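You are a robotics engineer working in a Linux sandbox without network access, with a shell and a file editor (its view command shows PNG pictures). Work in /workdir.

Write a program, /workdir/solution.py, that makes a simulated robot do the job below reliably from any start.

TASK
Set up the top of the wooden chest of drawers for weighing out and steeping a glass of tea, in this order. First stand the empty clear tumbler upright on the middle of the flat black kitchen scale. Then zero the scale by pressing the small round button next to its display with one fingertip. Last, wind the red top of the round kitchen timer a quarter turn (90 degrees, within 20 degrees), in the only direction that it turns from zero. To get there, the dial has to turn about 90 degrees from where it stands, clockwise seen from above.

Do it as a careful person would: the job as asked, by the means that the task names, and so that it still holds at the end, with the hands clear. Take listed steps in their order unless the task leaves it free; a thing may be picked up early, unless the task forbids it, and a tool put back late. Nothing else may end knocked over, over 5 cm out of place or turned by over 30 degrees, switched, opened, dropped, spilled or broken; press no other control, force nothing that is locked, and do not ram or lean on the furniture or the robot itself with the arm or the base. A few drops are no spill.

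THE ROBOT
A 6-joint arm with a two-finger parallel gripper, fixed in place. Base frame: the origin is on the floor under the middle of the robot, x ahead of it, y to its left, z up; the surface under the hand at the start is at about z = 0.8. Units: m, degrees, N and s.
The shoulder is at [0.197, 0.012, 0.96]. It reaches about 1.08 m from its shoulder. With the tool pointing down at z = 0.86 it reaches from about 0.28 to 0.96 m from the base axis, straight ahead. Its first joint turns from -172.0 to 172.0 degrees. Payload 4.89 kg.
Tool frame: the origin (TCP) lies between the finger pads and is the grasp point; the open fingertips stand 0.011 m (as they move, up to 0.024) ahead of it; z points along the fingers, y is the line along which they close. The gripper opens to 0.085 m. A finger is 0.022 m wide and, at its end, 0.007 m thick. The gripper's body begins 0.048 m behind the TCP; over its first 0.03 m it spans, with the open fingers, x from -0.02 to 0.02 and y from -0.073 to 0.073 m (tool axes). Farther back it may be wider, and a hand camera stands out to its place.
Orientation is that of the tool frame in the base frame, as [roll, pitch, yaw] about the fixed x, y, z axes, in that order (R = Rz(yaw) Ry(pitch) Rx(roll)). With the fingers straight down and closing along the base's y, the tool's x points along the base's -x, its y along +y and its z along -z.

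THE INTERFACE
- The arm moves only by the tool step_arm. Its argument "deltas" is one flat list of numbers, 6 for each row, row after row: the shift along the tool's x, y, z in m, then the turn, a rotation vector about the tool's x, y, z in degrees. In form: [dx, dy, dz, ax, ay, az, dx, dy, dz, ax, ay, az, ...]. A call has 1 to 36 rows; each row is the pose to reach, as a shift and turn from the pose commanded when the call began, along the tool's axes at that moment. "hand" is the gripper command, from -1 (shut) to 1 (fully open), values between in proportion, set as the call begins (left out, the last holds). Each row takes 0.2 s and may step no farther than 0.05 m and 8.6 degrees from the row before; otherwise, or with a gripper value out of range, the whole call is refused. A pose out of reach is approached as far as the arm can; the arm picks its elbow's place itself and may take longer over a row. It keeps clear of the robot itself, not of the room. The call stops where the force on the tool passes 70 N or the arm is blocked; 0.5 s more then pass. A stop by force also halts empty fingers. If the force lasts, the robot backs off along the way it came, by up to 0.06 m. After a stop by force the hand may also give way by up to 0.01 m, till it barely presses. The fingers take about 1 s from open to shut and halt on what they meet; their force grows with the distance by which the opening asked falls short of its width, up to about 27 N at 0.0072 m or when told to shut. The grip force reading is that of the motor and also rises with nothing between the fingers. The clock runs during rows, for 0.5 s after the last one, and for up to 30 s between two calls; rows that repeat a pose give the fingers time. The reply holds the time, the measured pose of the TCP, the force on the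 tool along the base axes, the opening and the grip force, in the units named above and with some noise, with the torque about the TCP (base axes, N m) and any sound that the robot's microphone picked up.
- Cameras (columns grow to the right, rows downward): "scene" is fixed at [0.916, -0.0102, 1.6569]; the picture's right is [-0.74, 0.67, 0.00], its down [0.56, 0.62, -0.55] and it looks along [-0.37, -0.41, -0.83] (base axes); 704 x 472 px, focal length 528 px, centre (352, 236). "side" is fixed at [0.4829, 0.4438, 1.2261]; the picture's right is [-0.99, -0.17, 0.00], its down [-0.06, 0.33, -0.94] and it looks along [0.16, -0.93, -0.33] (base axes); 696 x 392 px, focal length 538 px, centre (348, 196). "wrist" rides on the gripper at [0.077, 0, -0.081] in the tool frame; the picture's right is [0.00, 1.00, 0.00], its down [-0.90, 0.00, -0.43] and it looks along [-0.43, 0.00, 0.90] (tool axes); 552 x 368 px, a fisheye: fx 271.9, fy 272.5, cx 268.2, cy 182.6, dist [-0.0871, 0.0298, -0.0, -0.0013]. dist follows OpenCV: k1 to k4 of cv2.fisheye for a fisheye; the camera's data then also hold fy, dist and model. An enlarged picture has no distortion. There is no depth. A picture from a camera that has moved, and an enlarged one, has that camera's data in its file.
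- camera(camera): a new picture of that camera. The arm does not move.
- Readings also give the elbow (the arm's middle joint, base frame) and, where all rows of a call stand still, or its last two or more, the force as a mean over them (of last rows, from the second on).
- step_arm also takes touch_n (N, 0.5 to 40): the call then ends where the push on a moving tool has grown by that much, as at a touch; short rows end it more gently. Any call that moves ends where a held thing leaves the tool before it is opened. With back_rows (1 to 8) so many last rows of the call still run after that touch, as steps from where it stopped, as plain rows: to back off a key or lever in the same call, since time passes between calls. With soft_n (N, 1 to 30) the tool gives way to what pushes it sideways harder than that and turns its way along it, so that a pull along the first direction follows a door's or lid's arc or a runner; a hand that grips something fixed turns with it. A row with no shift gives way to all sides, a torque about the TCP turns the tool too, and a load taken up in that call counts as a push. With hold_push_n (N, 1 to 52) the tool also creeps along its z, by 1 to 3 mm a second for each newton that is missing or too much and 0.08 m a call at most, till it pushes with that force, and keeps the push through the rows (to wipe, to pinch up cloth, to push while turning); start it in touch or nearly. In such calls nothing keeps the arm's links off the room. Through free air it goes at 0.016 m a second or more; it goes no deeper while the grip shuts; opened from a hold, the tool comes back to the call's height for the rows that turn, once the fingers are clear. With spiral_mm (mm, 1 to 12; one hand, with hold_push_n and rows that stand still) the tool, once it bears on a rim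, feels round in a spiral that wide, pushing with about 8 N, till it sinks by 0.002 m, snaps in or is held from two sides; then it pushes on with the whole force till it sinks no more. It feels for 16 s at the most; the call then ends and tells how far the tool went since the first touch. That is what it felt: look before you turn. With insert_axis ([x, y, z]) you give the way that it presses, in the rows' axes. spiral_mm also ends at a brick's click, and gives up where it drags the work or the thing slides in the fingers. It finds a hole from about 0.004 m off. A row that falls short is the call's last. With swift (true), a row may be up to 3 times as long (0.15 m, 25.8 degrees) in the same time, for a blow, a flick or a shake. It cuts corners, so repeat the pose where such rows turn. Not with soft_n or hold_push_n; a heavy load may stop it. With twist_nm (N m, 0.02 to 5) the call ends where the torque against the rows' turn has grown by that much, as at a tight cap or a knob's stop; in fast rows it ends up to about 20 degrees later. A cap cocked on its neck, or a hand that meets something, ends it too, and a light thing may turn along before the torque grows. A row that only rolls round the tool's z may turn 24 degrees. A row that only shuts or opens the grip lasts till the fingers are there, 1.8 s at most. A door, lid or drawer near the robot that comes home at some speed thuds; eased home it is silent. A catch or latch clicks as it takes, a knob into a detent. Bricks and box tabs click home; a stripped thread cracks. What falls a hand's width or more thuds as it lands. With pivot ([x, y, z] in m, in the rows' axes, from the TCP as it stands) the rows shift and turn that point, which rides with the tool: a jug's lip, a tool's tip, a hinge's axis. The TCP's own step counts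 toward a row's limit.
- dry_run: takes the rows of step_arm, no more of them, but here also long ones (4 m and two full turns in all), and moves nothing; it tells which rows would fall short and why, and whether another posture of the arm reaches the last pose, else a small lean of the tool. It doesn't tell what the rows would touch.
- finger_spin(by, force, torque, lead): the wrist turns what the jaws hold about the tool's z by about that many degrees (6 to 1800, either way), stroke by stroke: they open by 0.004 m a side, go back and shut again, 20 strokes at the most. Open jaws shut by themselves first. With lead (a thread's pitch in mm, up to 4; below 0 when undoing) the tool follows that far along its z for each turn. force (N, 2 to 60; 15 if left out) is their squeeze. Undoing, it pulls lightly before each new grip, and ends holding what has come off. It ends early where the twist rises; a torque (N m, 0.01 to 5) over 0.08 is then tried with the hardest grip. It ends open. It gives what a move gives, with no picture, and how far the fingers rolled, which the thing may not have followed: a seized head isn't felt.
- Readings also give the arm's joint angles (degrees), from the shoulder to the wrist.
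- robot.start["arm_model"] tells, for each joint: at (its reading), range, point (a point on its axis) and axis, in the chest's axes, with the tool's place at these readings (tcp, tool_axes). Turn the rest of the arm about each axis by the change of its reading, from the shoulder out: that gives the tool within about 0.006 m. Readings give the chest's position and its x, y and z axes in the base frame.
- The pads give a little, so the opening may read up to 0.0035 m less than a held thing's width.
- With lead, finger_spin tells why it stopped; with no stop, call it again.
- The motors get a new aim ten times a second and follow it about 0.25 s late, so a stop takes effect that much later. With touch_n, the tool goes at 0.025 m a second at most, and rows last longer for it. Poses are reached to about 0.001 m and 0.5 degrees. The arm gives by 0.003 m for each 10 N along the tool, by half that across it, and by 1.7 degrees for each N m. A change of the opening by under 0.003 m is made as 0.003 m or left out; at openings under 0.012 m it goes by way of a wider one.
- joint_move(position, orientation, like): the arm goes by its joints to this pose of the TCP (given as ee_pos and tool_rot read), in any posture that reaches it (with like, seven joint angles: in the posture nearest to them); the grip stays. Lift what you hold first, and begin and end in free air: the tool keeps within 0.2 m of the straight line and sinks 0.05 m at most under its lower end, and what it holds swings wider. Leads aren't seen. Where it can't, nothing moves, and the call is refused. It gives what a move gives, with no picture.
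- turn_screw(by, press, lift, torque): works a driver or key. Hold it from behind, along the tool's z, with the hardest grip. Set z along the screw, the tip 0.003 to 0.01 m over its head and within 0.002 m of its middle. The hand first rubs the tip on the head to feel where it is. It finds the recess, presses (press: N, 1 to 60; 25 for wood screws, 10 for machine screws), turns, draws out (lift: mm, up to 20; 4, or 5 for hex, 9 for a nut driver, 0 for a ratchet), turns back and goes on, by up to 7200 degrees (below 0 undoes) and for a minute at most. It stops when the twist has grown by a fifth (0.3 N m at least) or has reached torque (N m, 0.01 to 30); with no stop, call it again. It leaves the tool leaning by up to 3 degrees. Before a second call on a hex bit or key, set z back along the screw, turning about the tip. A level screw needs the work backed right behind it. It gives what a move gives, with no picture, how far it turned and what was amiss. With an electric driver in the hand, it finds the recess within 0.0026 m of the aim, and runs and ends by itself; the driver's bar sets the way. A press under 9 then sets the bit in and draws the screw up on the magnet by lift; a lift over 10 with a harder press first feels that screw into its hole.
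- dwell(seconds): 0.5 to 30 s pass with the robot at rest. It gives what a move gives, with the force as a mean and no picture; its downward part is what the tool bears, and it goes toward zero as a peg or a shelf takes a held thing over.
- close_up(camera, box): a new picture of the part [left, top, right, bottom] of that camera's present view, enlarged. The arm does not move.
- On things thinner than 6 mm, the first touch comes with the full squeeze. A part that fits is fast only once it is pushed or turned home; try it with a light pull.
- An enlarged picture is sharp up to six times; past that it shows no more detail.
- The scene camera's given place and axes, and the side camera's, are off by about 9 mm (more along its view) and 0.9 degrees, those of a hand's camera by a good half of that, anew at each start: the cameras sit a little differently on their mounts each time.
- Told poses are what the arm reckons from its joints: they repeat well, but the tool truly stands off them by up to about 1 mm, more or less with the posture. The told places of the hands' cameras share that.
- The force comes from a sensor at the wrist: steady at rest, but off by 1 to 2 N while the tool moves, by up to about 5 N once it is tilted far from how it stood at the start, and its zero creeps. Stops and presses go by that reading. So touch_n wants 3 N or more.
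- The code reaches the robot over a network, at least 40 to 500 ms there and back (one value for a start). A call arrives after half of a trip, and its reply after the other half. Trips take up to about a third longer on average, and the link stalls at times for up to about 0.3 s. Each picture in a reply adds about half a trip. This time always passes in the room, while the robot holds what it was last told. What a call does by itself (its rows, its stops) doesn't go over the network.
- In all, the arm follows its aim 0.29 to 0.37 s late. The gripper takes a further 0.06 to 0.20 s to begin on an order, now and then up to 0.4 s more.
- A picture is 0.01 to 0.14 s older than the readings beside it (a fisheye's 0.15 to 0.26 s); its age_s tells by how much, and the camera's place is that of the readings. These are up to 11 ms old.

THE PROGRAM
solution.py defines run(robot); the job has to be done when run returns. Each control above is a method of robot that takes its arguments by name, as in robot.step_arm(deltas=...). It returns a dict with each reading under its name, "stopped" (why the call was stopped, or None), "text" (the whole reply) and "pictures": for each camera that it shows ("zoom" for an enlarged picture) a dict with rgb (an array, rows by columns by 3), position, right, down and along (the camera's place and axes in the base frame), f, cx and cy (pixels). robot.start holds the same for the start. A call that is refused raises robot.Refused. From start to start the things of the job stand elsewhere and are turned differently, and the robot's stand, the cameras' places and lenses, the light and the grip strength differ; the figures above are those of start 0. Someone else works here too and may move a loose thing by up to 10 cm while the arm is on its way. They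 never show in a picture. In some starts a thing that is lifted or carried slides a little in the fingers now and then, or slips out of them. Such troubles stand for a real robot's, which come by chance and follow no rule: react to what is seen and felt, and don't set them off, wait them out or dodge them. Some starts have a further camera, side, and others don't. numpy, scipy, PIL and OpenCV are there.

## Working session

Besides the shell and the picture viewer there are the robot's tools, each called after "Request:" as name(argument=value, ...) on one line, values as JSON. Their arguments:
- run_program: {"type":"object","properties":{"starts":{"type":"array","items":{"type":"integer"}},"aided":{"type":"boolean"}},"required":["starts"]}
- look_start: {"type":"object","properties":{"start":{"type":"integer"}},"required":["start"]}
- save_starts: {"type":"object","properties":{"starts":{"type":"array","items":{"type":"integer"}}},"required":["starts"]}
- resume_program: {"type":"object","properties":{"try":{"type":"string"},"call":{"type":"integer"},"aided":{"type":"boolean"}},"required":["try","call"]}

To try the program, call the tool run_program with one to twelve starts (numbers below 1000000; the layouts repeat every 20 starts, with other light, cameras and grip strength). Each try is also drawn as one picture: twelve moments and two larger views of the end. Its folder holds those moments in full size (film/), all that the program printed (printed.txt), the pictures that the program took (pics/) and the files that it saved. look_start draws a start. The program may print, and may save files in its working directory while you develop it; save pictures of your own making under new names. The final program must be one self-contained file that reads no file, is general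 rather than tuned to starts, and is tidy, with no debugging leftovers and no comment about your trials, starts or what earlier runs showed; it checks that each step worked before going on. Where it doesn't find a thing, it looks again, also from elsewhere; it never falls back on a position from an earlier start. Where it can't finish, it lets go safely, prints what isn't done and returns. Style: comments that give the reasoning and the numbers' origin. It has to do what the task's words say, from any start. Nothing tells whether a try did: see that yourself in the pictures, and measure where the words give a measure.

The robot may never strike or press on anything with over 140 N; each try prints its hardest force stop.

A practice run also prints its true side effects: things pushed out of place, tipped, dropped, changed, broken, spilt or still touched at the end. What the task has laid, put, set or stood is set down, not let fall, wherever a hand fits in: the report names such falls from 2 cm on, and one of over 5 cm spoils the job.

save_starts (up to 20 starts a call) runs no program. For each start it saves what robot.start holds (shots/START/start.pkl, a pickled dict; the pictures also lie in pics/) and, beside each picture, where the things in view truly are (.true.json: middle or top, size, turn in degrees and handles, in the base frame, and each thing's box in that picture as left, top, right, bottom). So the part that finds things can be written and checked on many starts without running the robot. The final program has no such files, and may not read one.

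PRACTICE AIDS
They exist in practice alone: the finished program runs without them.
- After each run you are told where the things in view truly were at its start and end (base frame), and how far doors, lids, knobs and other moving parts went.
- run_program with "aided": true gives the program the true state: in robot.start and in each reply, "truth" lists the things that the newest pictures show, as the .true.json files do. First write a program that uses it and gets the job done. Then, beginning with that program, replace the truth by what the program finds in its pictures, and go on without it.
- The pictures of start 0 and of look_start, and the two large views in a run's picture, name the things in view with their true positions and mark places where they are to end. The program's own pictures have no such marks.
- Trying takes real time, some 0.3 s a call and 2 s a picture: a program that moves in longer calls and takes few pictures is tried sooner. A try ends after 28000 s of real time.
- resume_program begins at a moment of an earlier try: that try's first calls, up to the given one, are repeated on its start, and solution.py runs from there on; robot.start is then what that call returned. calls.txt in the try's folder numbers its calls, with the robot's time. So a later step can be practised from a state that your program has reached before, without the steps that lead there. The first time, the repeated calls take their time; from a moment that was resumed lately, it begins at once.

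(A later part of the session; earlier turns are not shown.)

Request:
run_program(starts=[21,22,23,24,25,26,27,29,30,31], aided=true)

```text
start 21: the program ran to its end; ended at 185 s after 117 calls; force stops 0; side effects: none; picture: runs/015_start21/film.png
truly, at the start (base frame, m): tumbler middle [0.433, -0.362, 0.846], turned -127.0 degrees; kitchen scale pan top [0.627, -0.286, 0.818], turned -135.0 degrees; kitchen scale tare button middle [0.515, -0.252, 0.819], slid to -0.0 (shut 0.0, open 0.002); dial middle [0.827, -0.318, 0.848], turned to 0.0 degrees (shut 0.0, open 355.0); microfibre cloth middle [0.246, -0.623, 0.803], its own corners [[0.242, -0.44, 0.803], [0.069, -0.62, 0.803], [0.248, -0.797, 0.803], [0.421, -0.617, 0.804]], 100% lying open; ink pad middle [0.501, -0.585, 0.808], turned -135.0 degrees; index card middle [0.424, -0.707, 0.8], turned -45.0 degrees; lid middle [0.19, -0.925, 1.01], turned -45.0 degrees; coaster middle [0.324, -0.833, 0.803], turned -45.0 degrees; top chest drawer middle [0.365, -0.507, 0.679], slid to 0.0 (shut 0.0, open 0.343); rubber stamp middle [0.6, -0.514, 0.839], turned -135.0 degrees
truly, at the end (base frame, m): tumbler middle [0.627, -0.286, 0.864], turned -127.0 degrees; kitchen scale pan top [0.627, -0.286, 0.818], turned -135.0 degrees; kitchen scale tare button middle [0.515, -0.252, 0.819], slid to -0.0 (shut 0.0, open 0.002); dial middle [0.829, -0.317, 0.848], turned to 91.2 degrees (shut 0.0, open 355.0); kitchen timer middle [0.829, -0.317, 0.817], turned -163.0 degrees; kitchen scale middle [0.614, -0.274, 0.809], turned -135.0 degrees; rubber stamp middle [0.6, -0.514, 0.839], turned -135.0 degrees
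truly, parts that move: kitchen scale tare button slides from 0 (shut) to 2 (open) mm: -0 at the start, -0 to 1.5 on the way, -0 at the end; dial turns from 0 (shut) to 355 (open) degrees: 0 at the start, 0 to 92.9 on the way, 91.2 at the end; top chest drawer slides from 0 (shut) to 343 (open) mm: 0 at the start, 0 to 0 on the way, 0 at the end; second chest drawer slides from 0 (shut) to 343 (open) mm: 0 at the start, 0 to 0 on the way, 0 at the end
END {'tumbler': [[0.627, -0.286, 0.864], 0, -127.0], 'kitchen scale pan': [[0.627, -0.286, 0.818], -135.0], 'dial': [[0.829, -0.317, 0.848], 91.2], 'kitchen timer': [[0.829, -0.317, 0.817], 0, -163.0]}

start 22: the program ran to its end; ended at 208 s after 114 calls; force stops 0; side effects: none; picture: runs/015_start22/film.png
truly, at the start (base frame, m): tumbler middle [0.446, -0.475, 0.846], turned -1.0 degrees; kitchen scale pan top [0.727, -0.26, 0.818], turned -135.0 degrees; kitchen scale tare button middle [0.615, -0.225, 0.819], slid to -0.0 (shut 0.0, open 0.002); dial middle [0.813, -0.417, 0.848], turned to 0.0 degrees (shut 0.0, open 355.0)
truly, at the end (base frame, m): tumbler middle [0.728, -0.26, 0.864], turned -1.0 degrees; kitchen scale pan top [0.727, -0.26, 0.818], turned -135.0 degrees; kitchen scale tare button middle [0.615, -0.225, 0.819], slid to -0.0 (shut 0.0, open 0.002); dial middle [0.814, -0.415, 0.848], turned to 90.8 degrees (shut 0.0, open 355.0); rubber stamp middle [0.7, -0.488, 0.839], turned -135.0 degrees; kitchen timer middle [0.814, -0.415, 0.817], turned -45.0 degrees; ink pad middle [0.601, -0.558, 0.808], turned -135.0 degrees; kitchen scale middle [0.714, -0.247, 0.809], turned -135.0 degrees; index card middle [0.46, -0.672, 0.8], turned -45.0 degrees;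 top chest drawer middle [0.401, -0.471, 0.679], slid to 0.0 (shut 0.0, open 0.343)
truly, parts that move: kitchen scale tare button slides from 0 (shut) to 2 (open) mm: -0 at the start, -0 to 1.6 on the way, -0 at the end; dial turns from 0 (shut) to 355 (open) degrees: 0 at the start, 0 to 92.4 on the way, 90.8 at the end; top chest drawer slides from 0 (shut) to 343 (open) mm: 0 at the start, 0 to 0 on the way, 0 at the end
END {'tumbler': [[0.728, -0.26, 0.864], 0, -1.0], 'kitchen scale pan': [[0.727, -0.26, 0.818], -135.0], 'dial': [[0.814, -0.415, 0.848], 90.9], 'kitchen timer': [[0.814, -0.415, 0.817], 0, -45.0]}

start 23: the program ran to its end; ended at 171 s after 109 calls; force stops 0; side effects: none; picture: runs/015_start23/film.png
truly, at the start (base frame, m): tumbler middle [0.547, -0.311, 0.846], turned 49.0 degrees; kitchen scale pan top [0.717, -0.25, 0.818], turned -135.0 degrees; kitchen scale tare button middle [0.605, -0.215, 0.819], slid to -0.0 (shut 0.0, open 0.002); dial middle [0.843, -0.394, 0.848], turned to 0.0 degrees (shut 0.0, open 355.0); microfibre cloth middle [0.282, -0.588, 0.803], its own corners [[0.277, -0.405, 0.803], [0.104, -0.584, 0.803], [0.284, -0.761, 0.803], [0.457, -0.582, 0.804]], 100% lying open; ink pad middle [0.591, -0.548, 0.808], turned -135.0 degrees; top chest drawer middle [0.401, -0.471, 0.679], slid to 0.0 (shut 0.0, open 0.343); rubber stamp middle [0.69, -0.478, 0.839], turned -135.0 degrees; index card middle [0.46, -0.672, 0.8], turned -45.0 degrees; kitchen scale middle [0.704, -0.237, 0.809], turned -135.0 degrees
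truly, at the end (base frame, m): tumbler middle [0.717, -0.25, 0.864], turned 49.0 degrees; kitchen scale pan top [0.717, -0.25, 0.818], turned -135.0 degrees; kitchen scale tare button middle [0.605, -0.215, 0.819], slid to -0.0 (shut 0.0, open 0.002); dial middle [0.848, -0.386, 0.848], turned to 89.8 degrees (shut 0.0, open 355.0); rubber stamp middle [0.69, -0.478, 0.839], turned -135.0 degrees; kitchen timer middle [0.848, -0.386, 0.817], turned -59.0 degrees; kitchen scale middle [0.704, -0.237, 0.809], turned -135.0 degrees; ink pad middle [0.591, -0.548, 0.808], turned -135.0 degrees; index card middle [0.46, -0.672, 0.8], turned -45.0 degrees
truly, parts that move: kitchen scale tare button slides from 0 (shut) to 2 (open) mm: -0 at the start, -0 to 1.8 on the way, -0 at the end; dial turns from 0 (shut) to 355 (open) degrees: 0 at the start, 0 to 91.1 on the way, 89.8 at the end; top chest drawer slides from 0 (shut) to 343 (open) mm: 0 at the start, 0 to 0 on the way, 0 at the end; second chest drawer slides from 0 (shut) to 343 (open) mm: 0 at the start, 0 to 0 on the way, 0 at the end
END {'tumbler': [[0.717, -0.25, 0.864], 0, 49.0], 'kitchen scale pan': [[0.717, -0.25, 0.818], -135.0], 'dial': [[0.848, -0.386, 0.848], 89.8], 'kitchen timer': [[0.848, -0.386, 0.817], 0, -59.0]}

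start 24: the program ran to its end; ended at 176 s after 119 calls; force stops 0; side effects: none; picture: runs/015_start24/film.png
truly, at the start (base frame, m): tumbler middle [0.422, -0.242, 0.846], turned -40.0 degrees; kitchen scale pan top [0.652, -0.114, 0.818], turned -135.0 degrees; kitchen scale tare button middle [0.54, -0.08, 0.819], slid to -0.0 (shut 0.0, open 0.002); dial middle [0.731, -0.354, 0.848], turned to 0.0 degrees (shut 0.0, open 355.0); rubber stamp middle [0.625, -0.342, 0.839], turned -135.0 degrees; ink pad middle [0.526, -0.413, 0.808], turned -135.0 degrees; kitchen scale middle [0.639, -0.102, 0.809], turned -135.0 degrees; kitchen timer middle [0.731, -0.354, 0.817], turned 47.0 degrees
truly, at the end (base frame, m): tumbler middle [0.652, -0.114, 0.864], turned -37.0 degrees; kitchen scale pan top [0.652, -0.114, 0.818], turned -135.0 degrees; kitchen scale tare button middle [0.54, -0.08, 0.819], slid to -0.0 (shut 0.0, open 0.002); dial middle [0.731, -0.354, 0.848], turned to 92.5 degrees (shut 0.0, open 355.0); kitchen timer middle [0.731, -0.354, 0.817], turned 46.0 degrees; rubber stamp middle [0.625, -0.342, 0.839], turned -135.0 degrees; ink pad middle [0.526, -0.413, 0.808], turned -135.0 degrees; kitchen scale middle [0.639, -0.102, 0.809], turned -135.0 degrees; index card middle [0.46, -0.601, 0.8], turned -45.0 degrees; top chest drawer middle [0.401, -0.401, 0.679], slid to 0.0 (shut 0.0, open 0.343)
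truly, parts that move: kitchen scale tare button slides from 0 (shut) to 2 (open) mm: -0 at the start, -0 to 1.7 on the way, -0 at the end; dial turns from 0 (shut) to 355 (open) degrees: 0 at the start, 0 to 93.5 on the way, 92.5 at the end; top chest drawer slides from 0 (shut) to 343 (open) mm: 0 at the start, 0 to 0 on the way, 0 at the end; second chest drawer slides from 0 (shut) to 343 (open) mm: 0 at the start, 0 to 0 on the way, 0 at the end
      ## tumbler moved by [0.088 0.034 0.   ] to [ 0.51  -0.208  0.846] tilt 0
END {'tumbler': [[0.652, -0.114, 0.864], 0, -37.0], 'kitchen scale pan': [[0.652, -0.114, 0.818], -135.0], 'dial': [[0.731, -0.354, 0.848], 92.5], 'kitchen timer': [[0.731, -0.354, 0.817], 0, 46.0]}

start 25: the program ran to its end; ended at 185 s after 115 calls; force stops 0; side effects: none; picture: runs/015_start25/film.png
truly, at the start (base frame, m): tumbler middle [0.488, -0.246, 0.846], turned 106.0 degrees; kitchen scale pan top [0.648, -0.181, 0.818], turned -135.0 degrees; kitchen scale tare button middle [0.535, -0.146, 0.819], slid to -0.0 (shut 0.0, open 0.002); dial middle [0.771, -0.274, 0.848], turned to 0.0 degrees (shut 0.0, open 355.0); kitchen scale middle [0.635, -0.168, 0.809], turned -135.0 degrees
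truly, at the end (base frame, m): tumbler middle [0.648, -0.18, 0.864], turned 106.0 degrees; kitchen scale pan top [0.648, -0.181, 0.818], turned -135.0 degrees; kitchen scale tare button middle [0.535, -0.146, 0.819], slid to -0.0 (shut 0.0, open 0.002); dial middle [0.772, -0.274, 0.848], turned to 89.6 degrees (shut 0.0, open 355.0); kitchen timer middle [0.772, -0.274, 0.817], turned -168.0 degrees; kitchen scale middle [0.635, -0.168, 0.809], turned -135.0 degrees; rubber stamp middle [0.621, -0.408, 0.839], turned -135.0 degrees
truly, parts that move: kitchen scale tare button slides from 0 (shut) to 2 (open) mm: -0 at the start, -0 to 1.8 on the way, -0 at the end; dial turns from 0 (shut) to 355 (open) degrees: 0 at the start, 0 to 91.3 on the way, 89.6 at the end; top chest drawer slides from 0 (shut) to 343 (open) mm: 0 at the start, 0 to 0 on the way, 0 at the end; second chest drawer slides from 0 (shut) to 343 (open) mm: 0 at the start, 0 to 0 on the way, 0 at the end
END {'tumbler': [[0.648, -0.18, 0.864], 0, 106.0], 'kitchen scale pan': [[0.648, -0.181, 0.818], -135.0], 'dial': [[0.772, -0.274, 0.848], 89.6], 'kitchen timer': [[0.772, -0.274, 0.817], 0, -168.0]}

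start 26: the program ran to its end; ended at 152 s after 109 calls; force stops 0; side effects: none; picture: runs/015_start26/film.png
truly, at the start (base frame, m): tumbler middle [0.503, -0.351, 0.846], turned -63.0 degrees; kitchen scale pan top [0.749, -0.211, 0.818], turned -135.0 degrees; kitchen scale tare button middle [0.636, -0.177, 0.819], slid to -0.0 (shut 0.0, open 0.002); dial middle [0.662, -0.342, 0.848], turned to 0.0 degrees (shut 0.0, open 355.0); kitchen scale middle [0.736, -0.198, 0.809], turned -135.0 degrees; kitchen timer middle [0.662, -0.342, 0.817], turned -59.0 degrees
truly, at the end (base frame, m): tumbler middle [0.75, -0.212, 0.864], turned -63.0 degrees; kitchen scale pan top [0.749, -0.211, 0.818], turned -135.0 degrees; kitchen scale tare button middle [0.636, -0.177, 0.819], slid to -0.0 (shut 0.0, open 0.002); dial middle [0.662, -0.341, 0.848], turned to 91.5 degrees (shut 0.0, open 355.0); kitchen timer middle [0.662, -0.341, 0.817], turned -61.0 degrees; ink pad middle [0.623, -0.509, 0.808], turned -135.0 degrees; rubber stamp middle [0.722, -0.439, 0.839], turned -135.0 degrees; kitchen scale middle [0.736, -0.198, 0.809], turned -135.0 degrees; top chest drawer middle [0.436, -0.436, 0.679], slid to 0.0 (shut 0.0, open 0.343); index card middle [0.495, -0.636, 0.8], turned -45.0 degrees; microfibre cloth middle [0.317, -0.552, 0.803], its own corners [[0.313, -0.369, 0.803], [0.139, -0.549, 0.803], [0.319, -0.726, 0.803], [0.492, -0.546, 0.804]], 100% lying open
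truly, parts that move: kitchen scale tare button slides from 0 (shut) to 2 (open) mm: -0 at the start, -0 to 1.7 on the way, -0 at the end; dial turns from 0 (shut) to 355 (open) degrees: 0 at the start, 0 to 92.7 on the way, 91.5 at the end; top chest drawer slides from 0 (shut) to 343 (open) mm: 0 at the start, 0 to 0 on the way, 0 at the end; second chest drawer slides from 0 (shut) to 343 (open) mm: 0 at the start, 0 to 0 on the way, 0 at the end
END {'tumbler': [[0.75, -0.212, 0.864], 0, -63.0], 'kitchen scale pan': [[0.749, -0.211, 0.818], -135.0], 'dial': [[0.662, -0.341, 0.848], 91.5], 'kitchen timer': [[0.662, -0.341, 0.817], 0, -61.0]}

start 27: the program ran to its end; ended at 167 s after 111 calls; force stops 0; side effects: none; picture: runs/015_start27/film.png
truly, at the start (base frame, m): tumbler middle [0.512, -0.201, 0.846], turned -134.0 degrees; kitchen scale pan top [0.714, -0.2, 0.818], turned -135.0 degrees; kitchen scale tare button middle [0.601, -0.165, 0.819], slid to -0.0 (shut 0.0, open 0.002); dial middle [0.912, -0.336, 0.848], turned to 0.0 degrees (shut 0.0, open 355.0); kitchen scale middle [0.701, -0.187, 0.809], turned -135.0 degrees; rubber stamp middle [0.687, -0.428, 0.839], turned -135.0 degrees
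truly, at the end (base frame, m): tumbler middle [0.717, -0.203, 0.864], turned -134.0 degrees; kitchen scale pan top [0.714, -0.2, 0.818], turned -135.0 degrees; kitchen scale tare button middle [0.601, -0.165, 0.819], slid to -0.0 (shut 0.0, open 0.002); dial middle [0.91, -0.34, 0.848], turned to 93.2 degrees (shut 0.0, open 355.0); kitchen timer middle [0.91, -0.34, 0.817], turned -136.0 degrees; rubber stamp middle [0.687, -0.428, 0.839], turned -135.0 degrees; kitchen scale middle [0.701, -0.187, 0.809], turned -135.0 degrees; ink pad middle [0.588, -0.498, 0.808], turned -135.0 degrees
truly, parts that move: kitchen scale tare button slides from 0 (shut) to 2 (open) mm: -0 at the start, -0 to 1.6 on the way, -0 at the end; dial turns from 0 (shut) to 355 (open) degrees: 0 at the start, 0 to 94.6 on the way, 93.2 at the end; top chest drawer slides from 0 (shut) to 343 (open) mm: 0 at the start, 0 to 0 on the way, 0 at the end
END {'tumbler': [[0.717, -0.203, 0.864], 0, -134.0], 'kitchen scale pan': [[0.714, -0.2, 0.818], -135.0], 'dial': [[0.91, -0.34, 0.848], 93.2], 'kitchen timer': [[0.91, -0.34, 0.817], 0, -136.0]}

start 29: the program ran to its end; ended at 178 s after 115 calls; force stops 0; side effects: none; picture: runs/015_start29/film.png
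truly, at the start (base frame, m): tumbler middle [0.378, -0.327, 0.846], turned 178.0 degrees; kitchen scale pan top [0.631, -0.164, 0.818], turned -135.0 degrees; kitchen scale tare button middle [0.518, -0.129, 0.819], slid to -0.0 (shut 0.0, open 0.002); dial middle [0.837, -0.269, 0.848], turned to 0.0 degrees (shut 0.0, open 355.0); kitchen scale middle [0.618, -0.151, 0.809], turned -135.0 degrees; rubber stamp middle [0.604, -0.391, 0.839], turned -135.0 degrees; ink pad middle [0.505, -0.462, 0.808], turned -135.0 degrees
truly, at the end (base frame, m): tumbler middle [0.632, -0.165, 0.864], turned 178.0 degrees; kitchen scale pan top [0.631, -0.164, 0.818], turned -135.0 degrees; kitchen scale tare button middle [0.518, -0.129, 0.819], slid to -0.0 (shut 0.0, open 0.002); dial middle [0.837, -0.27, 0.848], turned to 92.0 degrees (shut 0.0, open 355.0); kitchen timer middle [0.837, -0.27, 0.817], turned 127.0 degrees; kitchen scale middle [0.618, -0.151, 0.809], turned -135.0 degrees; rubber stamp middle [0.604, -0.391, 0.839], turned -135.0 degrees
truly, parts that move: kitchen scale tare button slides from 0 (shut) to 2 (open) mm: -0 at the start, -0 to 1.6 on the way, -0 at the end; dial turns from 0 (shut) to 355 (open) degrees: 0 at the start, 0 to 93.7 on the way, 92 at the end; top chest drawer slides from 0 (shut) to 343 (open) mm: 0 at the start, 0 to 0 on the way, 0 at the end; second chest drawer slides from 0 (shut) to 343 (open) mm: 0 at the start, 0 to 0 on the way, 0 at the end
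END {'tumbler': [[0.632, -0.165, 0.864], 0, 178.0], 'kitchen scale pan': [[0.631, -0.164, 0.818], -135.0], 'dial': [[0.837, -0.27, 0.848], 92.0], 'kitchen timer': [[0.837, -0.27, 0.817], 0, 127.0]}

start 30: the program ran to its end; ended at 180 s after 115 calls; force stops 0; side effects: none; picture: runs/015_start30/film.png
truly, at the start (base frame, m): tumbler middle [0.517, -0.288, 0.846], turned 116.0 degrees; kitchen scale pan top [0.621, -0.154, 0.818], turned -135.0 degrees; kitchen scale tare button middle [0.508, -0.12, 0.819], slid to -0.0 (shut 0.0, open 0.002); dial middle [0.752, -0.391, 0.848], turned to 0.0 degrees (shut 0.0, open 355.0); microfibre cloth middle [0.246, -0.552, 0.803], its own corners [[0.242, -0.369, 0.803], [0.069, -0.549, 0.803], [0.248, -0.726, 0.803], [0.421, -0.547, 0.804]], 100% lying open; ink pad middle [0.495, -0.452, 0.808], turned -135.0 degrees; rubber stamp middle [0.594, -0.382, 0.839], turned -135.0 degrees; index card middle [0.424, -0.636, 0.8], turned -45.0 degrees; top chest drawer middle [0.365, -0.436, 0.679], slid to 0.0 (shut 0.0, open 0.343)
truly, at the end (base frame, m): tumbler middle [0.62, -0.153, 0.864], turned 116.0 degrees; kitchen scale pan top [0.621, -0.154, 0.818], turned -135.0 degrees; kitchen scale tare button middle [0.508, -0.12, 0.819], slid to -0.0 (shut 0.0, open 0.002); dial middle [0.754, -0.387, 0.848], turned to 89.4 degrees (shut 0.0, open 355.0); kitchen timer middle [0.754, -0.387, 0.817], turned 150.0 degrees; rubber stamp middle [0.594, -0.382, 0.839], turned -135.0 degrees; kitchen scale middle [0.608, -0.141, 0.809], turned -135.0 degrees; ink pad middle [0.495, -0.452, 0.808], turned -135.0 degrees
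truly, parts that move: kitchen scale tare button slides from 0 (shut) to 2 (open) mm: -0 at the start, -0 to 1.7 on the way, -0 at the end; dial turns from 0 (shut) to 355 (open) degrees: 0 at the start, 0 to 91 on the way, 89.4 at the end; top chest drawer slides from 0 (shut) to 343 (open) mm: 0 at the start, 0 to 0 on the way, 0 at the end; second chest drawer slides from 0 (shut) to 343 (open) mm: 0 at the start, 0 to 0 on the way, 0 at the end
END {'tumbler': [[0.62, -0.153, 0.864], 0, 116.0], 'kitchen scale pan': [[0.621, -0.154, 0.818], -135.0], 'dial': [[0.754, -0.387, 0.848], 89.4], 'kitchen timer': [[0.754, -0.387, 0.817], 0, 150.0]}

start 31: the program ran to its end; ended at 169 s after 116 calls; force stops 0; side effects: none; picture: runs/015_start31/film.png
truly, at the start (base frame, m): tumbler middle [0.479, -0.367, 0.846], turned 165.0 degrees; kitchen scale pan top [0.677, -0.211, 0.818], turned -135.0 degrees; kitchen scale tare button middle [0.565, -0.176, 0.819], slid to -0.0 (shut 0.0, open 0.002); dial middle [0.931, -0.354, 0.848], turned to 0.0 degrees (shut 0.0, open 355.0); microfibre cloth middle [0.317, -0.623, 0.803], its own corners [[0.313, -0.44, 0.803], [0.139, -0.62, 0.803], [0.319, -0.797, 0.803], [0.492, -0.617, 0.804]], 100% lying open; ink pad middle [0.551, -0.509, 0.808], turned -135.0 degrees; top chest drawer middle [0.436, -0.507, 0.679], slid to 0.0 (shut 0.0, open 0.343); rubber stamp middle [0.651, -0.438, 0.839], turned -135.0 degrees
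truly, at the end (base frame, m): tumbler middle [0.678, -0.209, 0.864], turned 165.0 degrees; kitchen scale pan top [0.677, -0.211, 0.818], turned -135.0 degrees; kitchen scale tare button middle [0.565, -0.176, 0.819], slid to -0.0 (shut 0.0, open 0.002); dial middle [0.932, -0.352, 0.848], turned to 68.7 degrees (shut 0.0, open 355.0); kitchen timer middle [0.932, -0.352, 0.817], turned 10.0 degrees; rubber stamp middle [0.651, -0.438, 0.839], turned -135.0 degrees; kitchen scale middle [0.665, -0.198, 0.809], turned -135.0 degrees; ink pad middle [0.551, -0.509, 0.808], turned -135.0 degrees
truly, parts that move: kitchen scale tare button slides from 0 (shut) to 2 (open) mm: -0 at the start, -0 to 1.5 on the way, -0 at the end; dial turns from 0 (shut) to 355 (open) degrees: 0 at the start, 0 to 69.4 on the way, 68.7 at the end; top chest drawer slides from 0 (shut) to 343 (open) mm: 0 at the start, 0 to 0 on the way, 0 at the end; second chest drawer slides from 0 (shut) to 343 (open) mm: 0 at the start, 0 to 0 on the way, 0 at the end
Stopped: the timer is no longer between the fingers. Not done: wind the timer
END {'tumbler': [[0.678, -0.209, 0.864], 0, 165.0], 'kitchen scale pan': [[0.677, -0.211, 0.818], -135.0], 'dial': [[0.932, -0.352, 0.848], 68.7], 'kitchen timer': [[0.932, -0.352, 0.817], 0, 10.0]}
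```

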